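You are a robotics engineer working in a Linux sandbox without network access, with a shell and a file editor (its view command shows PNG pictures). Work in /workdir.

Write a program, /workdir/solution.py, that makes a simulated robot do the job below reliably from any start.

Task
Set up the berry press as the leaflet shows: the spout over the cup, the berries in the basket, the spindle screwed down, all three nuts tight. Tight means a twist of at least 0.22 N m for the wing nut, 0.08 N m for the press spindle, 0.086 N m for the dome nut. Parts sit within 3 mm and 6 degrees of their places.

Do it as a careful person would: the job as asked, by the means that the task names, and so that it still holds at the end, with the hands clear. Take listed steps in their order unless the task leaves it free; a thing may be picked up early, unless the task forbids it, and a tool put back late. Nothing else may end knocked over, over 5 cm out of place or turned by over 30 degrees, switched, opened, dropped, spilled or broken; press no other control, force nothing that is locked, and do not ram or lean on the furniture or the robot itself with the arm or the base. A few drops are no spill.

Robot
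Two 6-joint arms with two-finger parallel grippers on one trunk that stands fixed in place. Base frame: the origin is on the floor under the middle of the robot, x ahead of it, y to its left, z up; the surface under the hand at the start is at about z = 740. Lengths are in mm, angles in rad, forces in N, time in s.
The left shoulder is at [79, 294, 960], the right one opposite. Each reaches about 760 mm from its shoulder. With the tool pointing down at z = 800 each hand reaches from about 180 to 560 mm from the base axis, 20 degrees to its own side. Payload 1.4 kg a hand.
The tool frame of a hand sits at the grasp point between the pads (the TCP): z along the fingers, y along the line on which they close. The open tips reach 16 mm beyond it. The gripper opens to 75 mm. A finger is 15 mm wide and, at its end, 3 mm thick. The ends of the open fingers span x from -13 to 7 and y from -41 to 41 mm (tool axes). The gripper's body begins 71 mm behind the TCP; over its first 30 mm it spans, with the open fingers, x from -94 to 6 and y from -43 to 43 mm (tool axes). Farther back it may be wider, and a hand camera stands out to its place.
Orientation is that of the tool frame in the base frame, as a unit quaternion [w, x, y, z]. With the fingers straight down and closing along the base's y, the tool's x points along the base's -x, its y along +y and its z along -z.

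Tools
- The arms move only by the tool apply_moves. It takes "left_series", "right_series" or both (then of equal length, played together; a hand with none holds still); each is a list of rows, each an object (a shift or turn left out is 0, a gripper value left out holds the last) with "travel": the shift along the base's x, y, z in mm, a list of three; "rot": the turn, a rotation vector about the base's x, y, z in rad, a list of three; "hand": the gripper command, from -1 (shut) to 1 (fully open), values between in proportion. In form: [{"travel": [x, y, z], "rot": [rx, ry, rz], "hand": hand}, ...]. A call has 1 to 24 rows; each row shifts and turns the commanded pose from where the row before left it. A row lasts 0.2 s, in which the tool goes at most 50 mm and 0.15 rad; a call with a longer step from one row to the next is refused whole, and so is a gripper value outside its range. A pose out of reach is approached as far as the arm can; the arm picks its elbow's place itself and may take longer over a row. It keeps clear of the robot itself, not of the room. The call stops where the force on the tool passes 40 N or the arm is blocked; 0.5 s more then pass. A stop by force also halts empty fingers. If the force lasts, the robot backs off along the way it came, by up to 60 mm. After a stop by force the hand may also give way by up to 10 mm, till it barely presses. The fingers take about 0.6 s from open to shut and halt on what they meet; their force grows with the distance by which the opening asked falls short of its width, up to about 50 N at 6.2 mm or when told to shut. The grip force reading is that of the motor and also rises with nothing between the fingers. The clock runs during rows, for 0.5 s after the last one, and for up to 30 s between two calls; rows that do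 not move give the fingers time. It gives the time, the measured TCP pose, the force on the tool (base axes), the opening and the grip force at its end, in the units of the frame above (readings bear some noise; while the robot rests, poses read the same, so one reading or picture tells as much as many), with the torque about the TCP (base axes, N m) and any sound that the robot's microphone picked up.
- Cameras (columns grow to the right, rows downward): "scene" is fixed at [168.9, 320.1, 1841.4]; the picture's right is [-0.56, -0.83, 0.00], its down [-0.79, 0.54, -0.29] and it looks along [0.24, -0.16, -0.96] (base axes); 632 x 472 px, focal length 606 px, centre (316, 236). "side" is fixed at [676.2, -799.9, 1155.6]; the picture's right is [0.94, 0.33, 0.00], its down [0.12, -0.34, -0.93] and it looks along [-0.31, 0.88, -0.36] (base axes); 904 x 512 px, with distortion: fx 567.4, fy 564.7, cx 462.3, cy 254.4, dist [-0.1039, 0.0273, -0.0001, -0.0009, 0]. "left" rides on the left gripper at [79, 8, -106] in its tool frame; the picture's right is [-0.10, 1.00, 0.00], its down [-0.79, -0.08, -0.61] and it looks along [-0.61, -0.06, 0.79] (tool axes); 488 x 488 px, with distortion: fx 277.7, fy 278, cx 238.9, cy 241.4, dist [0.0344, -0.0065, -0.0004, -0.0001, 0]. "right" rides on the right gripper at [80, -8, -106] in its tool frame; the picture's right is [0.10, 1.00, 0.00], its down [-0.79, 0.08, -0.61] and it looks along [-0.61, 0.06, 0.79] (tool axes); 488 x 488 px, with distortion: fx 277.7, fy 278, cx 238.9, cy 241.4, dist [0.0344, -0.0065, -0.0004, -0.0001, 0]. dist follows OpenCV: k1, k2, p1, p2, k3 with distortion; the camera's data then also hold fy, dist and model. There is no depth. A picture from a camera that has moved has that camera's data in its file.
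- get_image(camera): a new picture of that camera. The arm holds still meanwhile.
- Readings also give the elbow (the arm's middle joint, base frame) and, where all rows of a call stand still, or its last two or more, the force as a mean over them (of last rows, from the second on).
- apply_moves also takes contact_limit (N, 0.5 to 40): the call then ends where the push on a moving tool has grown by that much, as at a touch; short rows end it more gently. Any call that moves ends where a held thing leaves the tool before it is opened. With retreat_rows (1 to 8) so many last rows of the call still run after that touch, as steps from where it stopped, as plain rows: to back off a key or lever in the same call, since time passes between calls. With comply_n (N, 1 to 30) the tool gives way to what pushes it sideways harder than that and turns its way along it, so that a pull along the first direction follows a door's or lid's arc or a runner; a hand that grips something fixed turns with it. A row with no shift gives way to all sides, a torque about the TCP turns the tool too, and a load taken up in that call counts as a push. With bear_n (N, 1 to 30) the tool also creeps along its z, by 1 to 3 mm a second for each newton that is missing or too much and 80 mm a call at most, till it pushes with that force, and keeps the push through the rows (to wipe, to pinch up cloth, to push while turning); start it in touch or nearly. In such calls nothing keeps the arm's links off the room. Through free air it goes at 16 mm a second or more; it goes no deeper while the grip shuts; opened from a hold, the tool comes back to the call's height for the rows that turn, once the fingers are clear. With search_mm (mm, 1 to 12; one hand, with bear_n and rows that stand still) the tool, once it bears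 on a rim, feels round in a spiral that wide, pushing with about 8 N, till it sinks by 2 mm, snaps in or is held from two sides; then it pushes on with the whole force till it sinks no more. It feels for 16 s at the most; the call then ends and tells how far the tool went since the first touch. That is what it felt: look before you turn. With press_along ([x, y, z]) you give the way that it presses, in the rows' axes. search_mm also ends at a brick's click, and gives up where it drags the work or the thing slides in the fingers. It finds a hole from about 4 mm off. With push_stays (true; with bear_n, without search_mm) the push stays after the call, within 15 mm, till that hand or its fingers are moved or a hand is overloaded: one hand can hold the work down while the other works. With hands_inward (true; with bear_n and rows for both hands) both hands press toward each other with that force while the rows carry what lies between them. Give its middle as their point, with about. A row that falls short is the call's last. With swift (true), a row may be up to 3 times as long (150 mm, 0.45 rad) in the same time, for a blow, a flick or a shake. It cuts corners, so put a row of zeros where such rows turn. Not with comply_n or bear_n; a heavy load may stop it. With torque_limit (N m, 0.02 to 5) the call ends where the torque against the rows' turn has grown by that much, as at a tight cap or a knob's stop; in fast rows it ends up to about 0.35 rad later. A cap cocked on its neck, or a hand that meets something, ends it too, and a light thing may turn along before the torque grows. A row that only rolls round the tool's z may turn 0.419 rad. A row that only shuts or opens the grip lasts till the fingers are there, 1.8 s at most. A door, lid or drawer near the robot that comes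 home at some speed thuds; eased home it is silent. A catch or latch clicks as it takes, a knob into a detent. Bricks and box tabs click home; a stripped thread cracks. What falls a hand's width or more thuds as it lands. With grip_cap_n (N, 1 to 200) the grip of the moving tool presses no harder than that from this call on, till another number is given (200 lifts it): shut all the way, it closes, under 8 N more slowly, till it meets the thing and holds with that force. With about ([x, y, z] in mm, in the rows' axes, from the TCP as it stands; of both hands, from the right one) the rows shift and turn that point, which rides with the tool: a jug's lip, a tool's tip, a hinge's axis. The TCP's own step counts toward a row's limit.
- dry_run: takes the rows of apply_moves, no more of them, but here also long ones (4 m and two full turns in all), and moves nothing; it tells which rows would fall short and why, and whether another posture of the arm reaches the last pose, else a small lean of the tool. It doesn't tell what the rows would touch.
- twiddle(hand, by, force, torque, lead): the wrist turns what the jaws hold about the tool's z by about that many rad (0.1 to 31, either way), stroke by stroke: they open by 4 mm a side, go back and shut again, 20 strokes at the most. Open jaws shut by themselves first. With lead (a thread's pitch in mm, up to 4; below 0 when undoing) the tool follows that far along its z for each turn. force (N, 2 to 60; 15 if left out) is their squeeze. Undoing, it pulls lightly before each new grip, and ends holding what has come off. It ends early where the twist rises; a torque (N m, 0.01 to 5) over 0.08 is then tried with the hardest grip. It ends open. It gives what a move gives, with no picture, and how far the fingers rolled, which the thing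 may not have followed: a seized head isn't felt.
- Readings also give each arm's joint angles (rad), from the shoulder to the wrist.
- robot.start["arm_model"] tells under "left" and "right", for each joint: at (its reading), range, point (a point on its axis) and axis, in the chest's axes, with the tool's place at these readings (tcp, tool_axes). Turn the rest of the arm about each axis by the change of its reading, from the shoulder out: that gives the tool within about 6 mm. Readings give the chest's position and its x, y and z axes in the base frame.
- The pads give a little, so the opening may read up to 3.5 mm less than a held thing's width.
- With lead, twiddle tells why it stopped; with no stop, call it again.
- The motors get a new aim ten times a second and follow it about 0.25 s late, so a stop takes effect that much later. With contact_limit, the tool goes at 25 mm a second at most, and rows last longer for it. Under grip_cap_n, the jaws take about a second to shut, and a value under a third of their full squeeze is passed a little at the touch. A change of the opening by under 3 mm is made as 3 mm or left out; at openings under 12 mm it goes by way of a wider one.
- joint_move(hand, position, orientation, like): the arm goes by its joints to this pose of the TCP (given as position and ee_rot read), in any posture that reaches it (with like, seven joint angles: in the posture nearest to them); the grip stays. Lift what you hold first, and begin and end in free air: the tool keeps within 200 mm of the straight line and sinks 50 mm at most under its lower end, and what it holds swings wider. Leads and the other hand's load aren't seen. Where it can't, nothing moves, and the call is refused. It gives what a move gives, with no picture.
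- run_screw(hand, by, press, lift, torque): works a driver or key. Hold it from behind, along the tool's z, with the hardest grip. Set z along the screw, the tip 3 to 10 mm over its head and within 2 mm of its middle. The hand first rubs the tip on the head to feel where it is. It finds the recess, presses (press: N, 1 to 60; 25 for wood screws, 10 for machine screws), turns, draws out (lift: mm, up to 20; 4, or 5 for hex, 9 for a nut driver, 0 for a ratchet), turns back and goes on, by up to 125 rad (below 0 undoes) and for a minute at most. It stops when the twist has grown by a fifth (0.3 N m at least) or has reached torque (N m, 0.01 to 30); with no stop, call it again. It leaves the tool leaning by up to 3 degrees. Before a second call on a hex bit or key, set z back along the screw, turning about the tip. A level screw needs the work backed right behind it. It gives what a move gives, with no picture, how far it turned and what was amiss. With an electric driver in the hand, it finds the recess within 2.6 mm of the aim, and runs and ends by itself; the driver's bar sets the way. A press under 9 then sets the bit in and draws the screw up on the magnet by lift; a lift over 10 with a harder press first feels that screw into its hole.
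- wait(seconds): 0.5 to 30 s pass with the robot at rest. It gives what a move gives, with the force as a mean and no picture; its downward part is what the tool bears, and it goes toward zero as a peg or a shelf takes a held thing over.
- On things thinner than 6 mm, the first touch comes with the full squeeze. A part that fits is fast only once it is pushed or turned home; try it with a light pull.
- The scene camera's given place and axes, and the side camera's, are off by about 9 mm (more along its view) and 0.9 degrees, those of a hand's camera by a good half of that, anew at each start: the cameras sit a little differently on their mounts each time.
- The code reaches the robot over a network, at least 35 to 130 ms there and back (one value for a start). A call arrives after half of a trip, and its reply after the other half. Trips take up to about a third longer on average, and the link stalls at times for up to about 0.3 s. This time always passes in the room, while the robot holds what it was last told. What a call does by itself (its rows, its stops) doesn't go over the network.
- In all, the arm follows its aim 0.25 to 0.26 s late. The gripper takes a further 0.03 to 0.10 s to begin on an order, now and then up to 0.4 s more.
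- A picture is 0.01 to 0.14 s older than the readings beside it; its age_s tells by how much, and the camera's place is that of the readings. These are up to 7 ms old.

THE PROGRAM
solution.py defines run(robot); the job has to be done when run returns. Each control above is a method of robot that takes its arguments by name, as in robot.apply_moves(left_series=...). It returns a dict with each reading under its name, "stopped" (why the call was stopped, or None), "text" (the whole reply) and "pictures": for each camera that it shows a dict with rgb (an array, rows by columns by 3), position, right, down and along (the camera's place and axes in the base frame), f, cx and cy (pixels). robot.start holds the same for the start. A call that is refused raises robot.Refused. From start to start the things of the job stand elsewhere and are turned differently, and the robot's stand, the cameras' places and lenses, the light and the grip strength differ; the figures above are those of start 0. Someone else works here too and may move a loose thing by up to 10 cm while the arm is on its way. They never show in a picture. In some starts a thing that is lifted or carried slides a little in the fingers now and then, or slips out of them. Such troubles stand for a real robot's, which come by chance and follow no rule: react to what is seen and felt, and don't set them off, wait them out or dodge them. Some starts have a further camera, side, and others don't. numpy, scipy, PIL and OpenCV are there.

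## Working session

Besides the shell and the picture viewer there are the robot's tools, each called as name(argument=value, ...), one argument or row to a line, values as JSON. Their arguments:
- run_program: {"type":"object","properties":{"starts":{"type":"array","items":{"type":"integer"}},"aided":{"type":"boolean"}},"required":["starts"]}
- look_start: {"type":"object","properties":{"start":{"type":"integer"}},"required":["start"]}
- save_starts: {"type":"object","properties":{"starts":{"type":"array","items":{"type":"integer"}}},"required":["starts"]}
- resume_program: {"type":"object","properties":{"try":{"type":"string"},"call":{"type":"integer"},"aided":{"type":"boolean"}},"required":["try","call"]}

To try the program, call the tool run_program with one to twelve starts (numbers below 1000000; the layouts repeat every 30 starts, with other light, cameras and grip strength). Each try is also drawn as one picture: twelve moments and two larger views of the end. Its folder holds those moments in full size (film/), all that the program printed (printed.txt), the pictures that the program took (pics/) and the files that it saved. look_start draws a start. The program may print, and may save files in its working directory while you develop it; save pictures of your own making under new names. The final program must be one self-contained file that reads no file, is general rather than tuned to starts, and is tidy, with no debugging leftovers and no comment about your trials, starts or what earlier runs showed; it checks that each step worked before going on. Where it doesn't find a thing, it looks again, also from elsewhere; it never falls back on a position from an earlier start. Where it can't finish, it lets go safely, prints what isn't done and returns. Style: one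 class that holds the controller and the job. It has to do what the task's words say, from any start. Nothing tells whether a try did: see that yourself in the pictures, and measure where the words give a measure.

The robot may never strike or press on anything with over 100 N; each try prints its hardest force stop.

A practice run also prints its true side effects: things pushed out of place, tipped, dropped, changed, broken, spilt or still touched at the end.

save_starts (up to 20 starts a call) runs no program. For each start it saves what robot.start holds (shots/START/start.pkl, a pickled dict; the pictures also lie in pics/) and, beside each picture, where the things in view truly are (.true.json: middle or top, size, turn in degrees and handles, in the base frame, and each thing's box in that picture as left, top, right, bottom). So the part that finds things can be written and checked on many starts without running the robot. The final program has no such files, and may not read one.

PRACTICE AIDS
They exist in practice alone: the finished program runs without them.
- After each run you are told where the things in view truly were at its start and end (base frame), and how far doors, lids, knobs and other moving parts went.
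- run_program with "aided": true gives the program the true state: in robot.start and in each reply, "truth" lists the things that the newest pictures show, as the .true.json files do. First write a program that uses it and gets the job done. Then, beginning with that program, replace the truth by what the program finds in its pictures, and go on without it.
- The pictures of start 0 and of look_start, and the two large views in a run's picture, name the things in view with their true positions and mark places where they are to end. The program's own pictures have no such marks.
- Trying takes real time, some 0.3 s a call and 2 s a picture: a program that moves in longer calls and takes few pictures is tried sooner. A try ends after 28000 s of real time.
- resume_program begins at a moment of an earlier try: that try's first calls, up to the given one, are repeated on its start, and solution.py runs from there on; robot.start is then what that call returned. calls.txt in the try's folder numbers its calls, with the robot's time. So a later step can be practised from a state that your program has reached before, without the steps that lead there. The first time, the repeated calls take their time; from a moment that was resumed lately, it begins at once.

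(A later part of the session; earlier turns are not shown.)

run_program(
  starts=[3,34,65],
  aided=true,
)

```text
start 3: the program ran to its end; ended at 328 s after 241 calls; force stops 0; side effects: none; picture: runs/013_start3/film.png
truly, at the start (base frame, mm): berry press frame middle [349.0, 38.0, 830.0], turned -3.0 degrees; enamel juice cup middle [533.0, 85.0, 757.0], turned -149.0 degrees; spouted juice pan middle [486.0, 301.0, 750.0], turned -91.0 degrees; grooved drain disc middle [346.0, 197.0, 745.0], turned 151.0 degrees; perforated press basket middle [282.0, 436.0, 774.0], turned -135.0 degrees; muslin berry parcel middle [468.0, 419.0, 761.0], turned -73.0 degrees; pressing plate middle [450.0, -276.0, 756.0], turned 24.0 degrees; press yoke middle [547.0, -153.0, 750.0], turned 107.0 degrees; cross handle middle [637.0, 37.0, 745.0], turned 99.0 degrees; wing nut middle [590.0, -360.0, 750.0], turned 31.0 degrees; wing nut middle [252.0, -229.0, 750.0], turned -120.0 degrees; press spindle middle [680.0, -113.0, 751.0], turned 18.0 degrees; dome nut middle [378.0, -286.0, 750.0], turned 36.0 degrees; spindle holder middle [445.0, -110.0, 753.0], turned -90.0 degrees; leaflet middle [723.0, 338.0, 873.0], turned -89.0 degrees
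truly, at the end (base frame, mm): berry press frame middle [349.0, 38.0, 830.0], turned -3.0 degrees; enamel juice cup middle [533.0, 85.0, 757.0], turned -149.0 degrees; spouted juice pan middle [486.0, 301.0, 750.0], turned -91.0 degrees; grooved drain disc middle [346.0, 197.0, 745.0], turned 151.0 degrees; perforated press basket middle [282.0, 436.0, 774.0], turned -135.0 degrees; muslin berry parcel middle [468.0, 419.0, 761.0], turned -73.0 degrees; pressing plate middle [450.0, -276.0, 756.0], turned 24.0 degrees; press yoke middle [547.0, -153.0, 750.0], turned 107.0 degrees; cross handle middle [637.0, 37.0, 745.0], turned 99.0 degrees; wing nut middle [590.0, -360.0, 750.0], turned 31.0 degrees; wing nut middle [252.0, -229.0, 750.0], turned -120.0 degrees; press spindle middle [680.0, -113.0, 751.0], turned 18.0 degrees; dome nut middle [378.0, -286.0, 750.0], turned 36.0 degrees; leaflet middle [723.0, 338.0, 873.0], turned -89.0 degrees; spindle holder middle [445.0, -110.0, 753.0], turned -90.0 degrees

start 34: the program ran to its end; ended at 331 s after 241 calls; force stops 0; side effects: none; picture: runs/013_start34/film.png
truly, at the start (base frame, mm): berry press frame middle [505.0, 56.0, 830.0], turned -102.0 degrees; enamel juice cup middle [302.0, 175.0, 757.0], turned 83.0 degrees; spouted juice pan middle [490.0, 283.0, 750.0], turned -2.0 degrees; grooved drain disc middle [534.0, 488.0, 745.0], turned 160.0 degrees; perforated press basket middle [376.0, 268.0, 774.0], turned -31.0 degrees; muslin berry parcel middle [423.0, 437.0, 761.0], turned -68.0 degrees; pressing plate middle [324.0, 39.0, 756.0], turned 138.0 degrees; press yoke middle [701.0, -91.0, 750.0], turned 63.0 degrees; cross handle middle [424.0, -381.0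, 745.0], turned 86.0 degrees; wing nut middle [321.0, -105.0, 750.0], turned 95.0 degrees; wing nut middle [331.0, -58.0, 750.0], turned 0.0 degrees; press spindle middle [486.0, -234.0, 751.0], turned -112.0 degrees; dome nut middle [374.0, -145.0, 750.0], turned 107.0 degrees; spindle holder middle [495.0, -110.0, 753.0], turned -90.0 degrees
truly, at the end (base frame, mm): berry press frame middle [505.0, 56.0, 830.0], turned -102.0 degrees; enamel juice cup middle [302.0, 175.0, 757.0], turned 83.0 degrees; spouted juice pan middle [490.0, 283.0, 750.0], turned -2.0 degrees; grooved drain disc middle [534.0, 488.0, 745.0], turned 160.0 degrees; perforated press basket middle [376.0, 268.0, 774.0], turned -31.0 degrees; muslin berry parcel middle [423.0, 437.0, 761.0], turned -68.0 degrees; pressing plate middle [324.0, 39.0, 756.0], turned 138.0 degrees; press yoke middle [701.0, -91.0, 750.0], turned 63.0 degrees; cross handle middle [424.0, -381.0, 745.0], turned 86.0 degrees; wing nut middle [321.0, -105.0, 750.0], turned 95.0 degrees; wing nut middle [331.0, -58.0, 750.0], turned 0.0 degrees; press spindle middle [486.0, -234.0, 751.0], turned -112.0 degrees; dome nut middle [374.0, -145.0, 750.0], turned 107.0 degrees; leaflet middle [757.0, 295.0, 873.0], turned -91.0 degrees; spindle holder middle [495.0, -110.0, 753.0], turned -90.0 degrees

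start 65: the program ran to its end; ended at 344 s after 241 calls; force stops 0; side effects: none; picture: runs/013_start65/film.png
truly, at the start (base frame, mm): berry press frame middle [396.0, 73.0, 830.0], turned 22.0 degrees; enamel juice cup middle [252.0, 350.0, 757.0], turned -45.0 degrees; spouted juice pan middle [386.0, 298.0, 750.0], turned -99.0 degrees; grooved drain disc middle [209.0, 75.0, 745.0], turned -50.0 degrees; perforated press basket middle [449.0, 420.0, 774.0], turned 164.0 degrees; muslin berry parcel middle [398.0, 511.0, 761.0], turned -61.0 degrees; pressing plate middle [218.0, -265.0, 756.0], turned -132.0 degrees; press yoke middle [642.0, -202.0, 750.0], turned 20.0 degrees; cross handle middle [284.0, -158.0, 745.0], turned 113.0 degrees; wing nut middle [616.0, -68.0, 750.0], turned 72.0 degrees; wing nut middle [301.0, -400.0, 750.0], turned 69.0 degrees; press spindle middle [208.0, -16.0, 751.0], turned 133.0 degrees; dome nut middle [381.0, -276.0, 750.0], turned 105.0 degrees; spindle holder middle [395.0, -110.0, 753.0], turned -90.0 degrees; leaflet middle [675.0, 336.0, 873.0], turned -90.0 degrees
truly, at the end (base frame, mm): berry press frame middle [396.0, 73.0, 830.0], turned 22.0 degrees; enamel juice cup middle [252.0, 350.0, 757.0], turned -45.0 degrees; spouted juice pan middle [386.0, 298.0, 750.0], turned -99.0 degrees; grooved drain disc middle [209.0, 75.0, 745.0], turned -50.0 degrees; perforated press basket middle [449.0, 420.0, 774.0], turned 164.0 degrees; muslin berry parcel middle [398.0, 511.0, 761.0], turned -61.0 degrees; pressing plate middle [218.0, -265.0, 756.0], turned -132.0 degrees; press yoke middle [642.0, -202.0, 750.0], turned 20.0 degrees; cross handle middle [284.0, -158.0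, 745.0], turned 113.0 degrees; wing nut middle [616.0, -68.0, 750.0], turned 72.0 degrees; wing nut middle [301.0, -400.0, 750.0], turned 69.0 degrees; press spindle middle [208.0, -16.0, 751.0], turned 133.0 degrees; dome nut middle [381.0, -276.0, 750.0], turned 105.0 degrees; leaflet middle [675.0, 336.0, 873.0], turned -90.0 degrees; spindle holder middle [395.0, -110.0, 753.0], turned -90.0 degrees
```

```bash
cd /workdir; python3 - <<'E'
import pickle,glob,numpy as np
np.set_printoptions(precision=2,suppress=True,linewidth=200)
R=[pickle.load(open(f,'rb')) for f in glob.glob('runs/013*/res.pkl')]
for k in R[0]:
    a=np.vstack([r[k] for r in R]); print(k,'mean',a.mean(0)[:3],'sd',a.std(0)*[1,1,1,57,57,57],'lat rms',[round(float(np.sqrt((np.array(r[k])[:,:2]**2).sum(1).mean())),2) for r in R])
E
```

```text
('lead1', 'side') mean [-0.07  0.18 -0.48] sd [1.46 0.77 0.85 0.11 0.21 0.13] lat rms [1.86, 1.75, 1.32]
('lead1', 'down') mean [0.58 0.16 0.47] sd [0.63 0.6  0.73 0.07 0.19 0.07] lat rms [0.92, 1.08, 1.16]
('lead3', 'side') mean [-0.18  0.23 -0.66] sd [1.11 0.65 0.96 0.14 0.2  0.21] lat rms [1.4, 1.44, 1.08]
('lead3', 'down') mean [ 0.13  0.05 -0.34] sd [0.57 0.57 0.94 0.06 0.23 0.07] lat rms [0.81, 0.72, 0.91]
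('d8', 'side') mean [-0.32  0.3  -0.46] sd [0.83 0.54 0.72 0.11 0.19 0.18] lat rms [1.31, 0.83, 1.03]
('d8', 'down') mean [-0.74  0.23 -1.04] sd [0.72 0.54 0.73 0.1  0.12 0.17] lat rms [1.48, 0.9, 1.12]
('d4', 'side') mean [-0.18  0.38 -0.41] sd [0.65 0.53 0.83 0.11 0.15 0.15] lat rms [1.16, 0.74, 0.88]
('d4', 'down') mean [-0.62  0.47 -0.55] sd [1.16 0.63 0.77 0.09 0.19 0.19] lat rms [1.93, 1.2, 1.36]
('d4s', 'side') mean [-0.05  0.13 -0.2 ] sd [0.76 0.46 0.81 0.15 0.15 0.17] lat rms [0.89, 0.56, 1.15]
('d4s', 'down') mean [-0.37  0.21  0.08] sd [0.87 0.57 0.78 0.07 0.18 0.19] lat rms [1.32, 1.06, 0.94]
('d2', 'side') mean [-0.46  0.27 -0.11] sd [0.87 0.54 0.91 0.11 0.17 0.21] lat rms [1.53, 1.09, 0.71]
('d2', 'down') mean [0.21 0.24 1.6 ] sd [0.87 0.45 0.65 0.11 0.19 0.17] lat rms [0.9, 1.06, 1.11]
('b6', 'side') mean [-0.39  0.32 -0.6 ] sd [0.75 0.53 0.85 0.15 0.17 0.18] lat rms [1.1, 0.65, 1.29]
('b6', 'down') mean [-0.63  0.2  -0.27] sd [0.94 0.52 0.9  0.11 0.12 0.2 ] lat rms [1.58, 0.89, 1.21]
('d6k', 'side') mean [-0.28  0.2  -0.55] sd [0.94 0.53 0.83 0.11 0.17 0.17] lat rms [1.4, 0.81, 1.11]
('d6k', 'down') mean [-0.51  0.45 -0.69] sd [0.74 0.56 0.96 0.1  0.16 0.15] lat rms [1.28, 1.06, 1.1]
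```

```bash
cd /workdir
python3 - <<'E'
import pickle,cv2,numpy as np,sys
L=pickle.load(open('runs/005_start0/log.pkl','rb'))
print(type(L),len(L)); 
e=L[0]; print(type(e), e.keys() if isinstance(e,dict) else [type(x) for x in e])
E
cat dev/cal_parts.py | head -30; ls runs/005_start0/pics | grep png | tr '\n' ' '
```

```text
<class 'list'> 48
<class 'tuple'> [<class 'str'>, <class 'dict'>]
import sys; sys.path.insert(0,'/workdir/dev')
from geo import *
O=lambda p:type('o',(),p)
def cup(p): g=O(p);return [Lathe([(0,0),(g.rb,0,0.5),(g.r1,g.z1,0),(g.ro,g.zr,1),(g.ri,g.zi,1),(g.rf,g.zf,0.3),(0,g.zf)])]
def pan(p):
    g=O(p);M=[Lathe([(0,0),(g.rb,0,0.5),(g.r,g.h),(g.ri,g.h),(g.rf,g.zf,0.5),(g.pr,g.zf,0.5),(g.pr,g.ph),(0,g.ph)],step=2.5)]
    M.append(prism(box(-g.so,g.so,-g.sl,-49),g.s0,g.sf,w=(0.4,0,0),step=2))
    for s in(-1,1): M.append(prism(box(s*g.si,s*g.so,-g.sl,-49),g.sf,g.st,w=(0,1,0.5),step=2))
    return M
def disc(p):
    g=O(p);M=[Lathe([(g.ri,0,0.3),(g.r,0,0.6),(g.r,g.h),(g.ri,g.h),(g.ri,0,0)])]
    return M
def basket(p): g=O(p);return [Lathe([(g.ri,0,0.3),(g.r,0,0.4),(g.r,g.h),(g.ri,g.h),(g.ri,0,0)])]
def plate(p): g=O(p);return [Lathe([(0,0),(g.r,0,0.5),(g.r,g.t),(g.k,g.t2,0.6),(g.k,g.h),(0,g.h)])]
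def holder(p): g=O(p);return [Lathe([(0,0),(g.r,0,0.6),(g.r,g.h),(g.rc,g.h,0.7),(g.ri,g.hc,0.7),(g.ri,g.zf,0.3),(0,g.zf)])]
def yoke(p):
    g=O(p);M=[prism(box(-g.l,g.l,-g.w,g.w),0,g.t,w=(0.7,1,0.5),trim=1),Lathe([(g.r,g.t,0.6),(g.r,g.h),(g.ri,g.h),(g.ri,g.t,0)])]
    return M+[Lathe([(g.hr,g.t+0.01,1.5),(g.hr,g.t+0.02,0)],T4(p=(s*g.hx,0,0))) for s in(-1,1)]
def wing(p):
    g=O(p);M=[Lathe([(0,0),(g.rb,0,0.7),(g.r,g.h),(g.ri,g.h),(g.ri,2,0),(0,2)],step=1.5)]
    for s in(-1,1): M.append(prism([(s*8,g.z0),(s*g.x1,g.z1),(s*g.x2,g.z2),(s*g.x3,g.z3),(s*g.x4,g.z4)],-g.t,g.t,T4(Rx(np.pi/2)),w=(1,1,1),step=1.5))
    return M
def dome(p): g=O(p);return [Lathe([(0,0),(g.r,0),(g.r,g.z1,0.5),(g.r2,g.z1+1,0),(g.r3,g.z3,0),(g.r4,g.z4,0),(g.r5,g.h,0.3),(0,g.h)],step=1.5)]
def handle(p):
    g=O(p);M=[Lathe([(g.ri,0,0.5),(g.r,0),(g.r,g.h,0.6),(g.ri,g.h),(g.ri,0,0)],step=1.5)]
    for k in range(4): M.append(Lathe([(g.a0,12.5,0),(g.a1,g.l1,0),(g.a2,g.l2,0),(g.a2,g.l3,0),(g.a4,g.l4,0.7),(0,g.l5)],T4(Rz(k*np.pi/2)@Ry(np.pi/2),(0,0,g.za)),step=1.5))
    return M
def spindle(p): g=O(p);return [Lathe([(0,0),(g.r0,0),(g.r,1.5,0),(g.r,g.z1,0.3),(g.rc,g.z1),(g.rc,g.z2),(g.rs,g.z2,0.3),(g.rs,g.h),(0,g.h)],step=1.5)]
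S={'enamel juice cup':(cup,dict(rb=21,r1=22.5,z1=31,ro=24,zr=32.5,ri=21.5,zi=33,rf=19,zf=3),('ro','z1','zr','r1')),
'spouted juice pan':(pan,dict(rb=50,r=50,h=20,ri=47,rf=47,zf=3,pr=4,ph=11,so=8,si=6,sl=82,s0=1,sf=3,st=12),('r','h')),
000_left.png 000_right.png 000_scene.png 000_side.png 006_right.png 009_right.png 013_right.png 016_right.png 022_right.png 026_right.png 030_right.png 033_right.png 039_right.png 043_right.png 046_right.png 050_right.png 056_right.png 059_right.png 063_right.png 066_right.png 072_right.png 076_right.png 080_right.png 083_right.png 089_right.png 093_right.png 096_right.png 100_right.png 107_left.png 110_left.png 114_left.png 117_left.png 123_left.png 126_left.png 130_left.png 133_left.png 139_left.png 142_left.png 146_left.png 149_left.png 155_left.png 158_left.png 162_left.png 165_left.png 171_left.png 174_left.png 177_left.png 181_left.png 187_left.png 191_left.png 194_left.png 
```

```bash
cd /workdir; python3 - <<'E'
import cv2,numpy as np
ims=[cv2.resize(cv2.imread('shots/%d/pics/000_scene.png'%s),(400,300),interpolation=cv2.INTER_AREA) for s in range(20)]
cv2.imwrite('tmp/a.jpg',np.vstack([np.hstack(ims[i*5:i*5+5]) for i in range(4)]),[1,90])
E
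```

```text
(no output)
```

View /workdir/tmp/a.jpg

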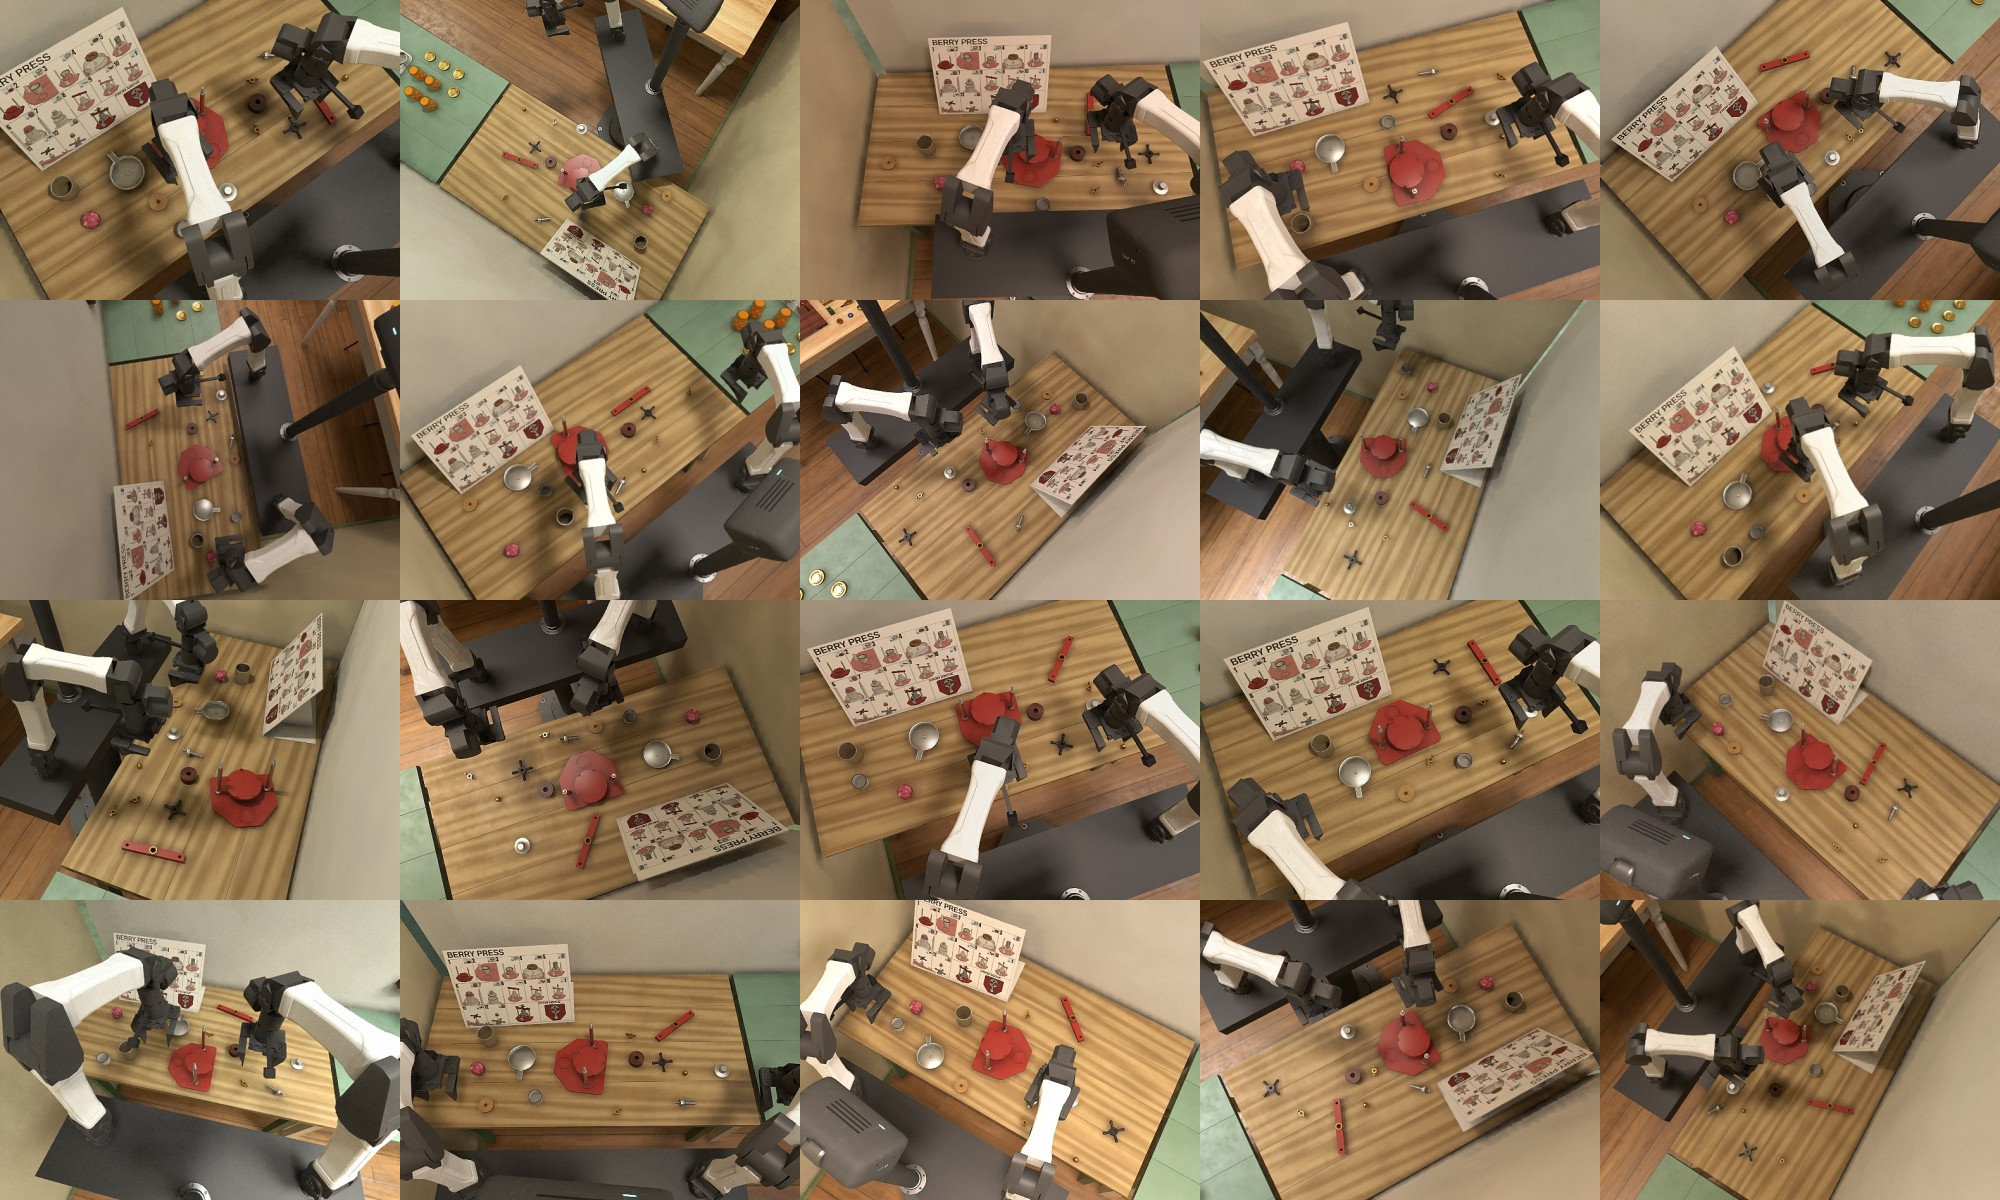

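```bash
cd /workdir; python3 - <<'E'
import pickle,cv2,numpy as np,sys
sys.path.insert(0,'dev'); from core import *
L=pickle.load(open('runs/005_start0/log.pkl','rb'))
print([e[0] for e in L]); print(L[0][1].keys())
ims=[]
for n,d in L:
    if 'berr' in n or 'basket' in n or 'disc' in n:
        ims.append(cv2.resize(d['rgb'][30:300,100:370,::-1],(450,450),interpolation=cv2.INTER_CUBIC))
print(len(ims))
while len(ims)%4: ims.append(ims[0]*0)
cv2.imwrite('tmp/a.jpg',np.vstack([np.hstack(ims[i:i+4]) for i in range(0,len(ims),4)]),[1,90])
E
```

```text
['start', 'cross handle', 'cross handle', 'cross handle', 'cross handle', 'press yoke', 'press yoke', 'press yoke', 'press yoke', 'dome nut', 'dome nut', 'dome nut', 'dome nut', 'spindle holder', 'spindle holder', 'spindle holder', 'spindle holder', 'wing nut', 'wing nut', 'wing nut', 'wing nut', 'press spindle', 'press spindle', 'press spindle', 'press spindle', 'enamel juice cup', 'enamel juice cup', 'enamel juice cup', 'enamel juice cup', 'grooved drain disc', 'grooved drain disc', 'grooved drain disc', 'grooved drain disc', 'muslin berry parcel', 'muslin berry parcel', 'muslin berry parcel', 'muslin berry parcel', 'spouted juice pan', 'spouted juice pan', 'spouted juice pan', 'spouted juice pan', 'perforated press basket', 'perforated press basket', 'perforated press basket', 'perforated press basket', 'pressing plate', 'pressing plate', 'pressing plate']
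dict_keys(['stopped', 'text', 'time_s', 'left_position', 'left_ee_rot', 'left_contact_force', 'left_moment', 'left_finger_gap', 'left_grasp_force', 'left_joint angles', 'left_elbow', 'right_position', 'right_ee_rot', 'right_contact_force', 'right_moment', 'right_finger_gap', 'right_grasp_force', 'right_joint angles', 'right_elbow', 'chest position', 'chest axes', 'truth', 'pictures', 'arm_model'])Traceback (most recent call last):
  File "<stdin>", line 6, in <module>
ValueError: too many values to unpack (expected 2)
```

View /workdir/tmp/a.jpg

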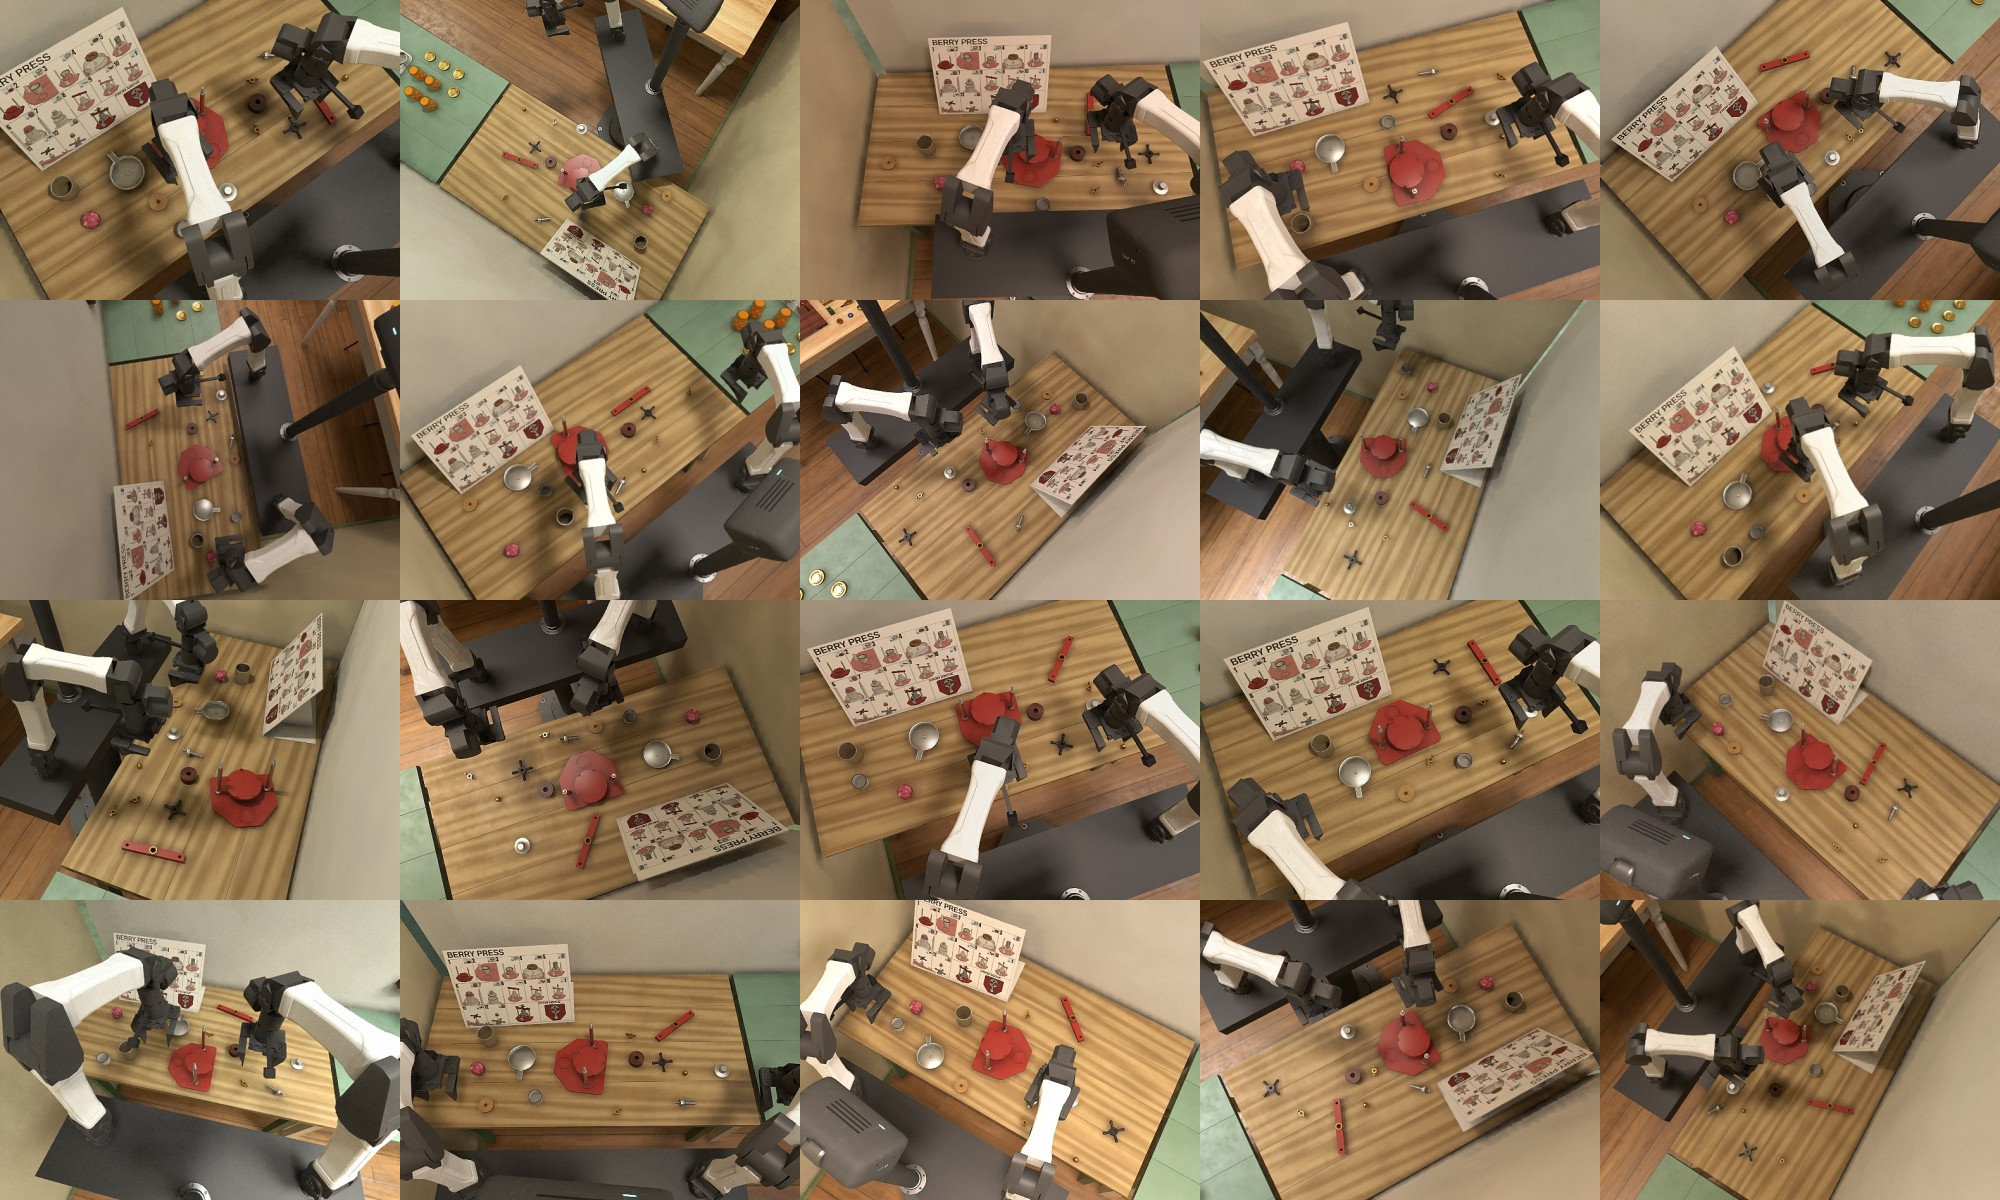

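```bash
cd /workdir; rm tmp/a.jpg; python3 - <<'E'
import cv2,numpy as np
ims=[cv2.resize(cv2.imread('runs/005_start0/pics/%03d_left.png'%n)[40:280,120:360],(360,360),interpolation=cv2.INTER_CUBIC) for n in (139,142,146,149,123,130,171,177)]
cv2.imwrite('tmp/a.jpg',np.vstack([np.hstack(ims[i:i+4]) for i in range(0,len(ims),4)]),[1,90])
E
```

```text
(no output)
```

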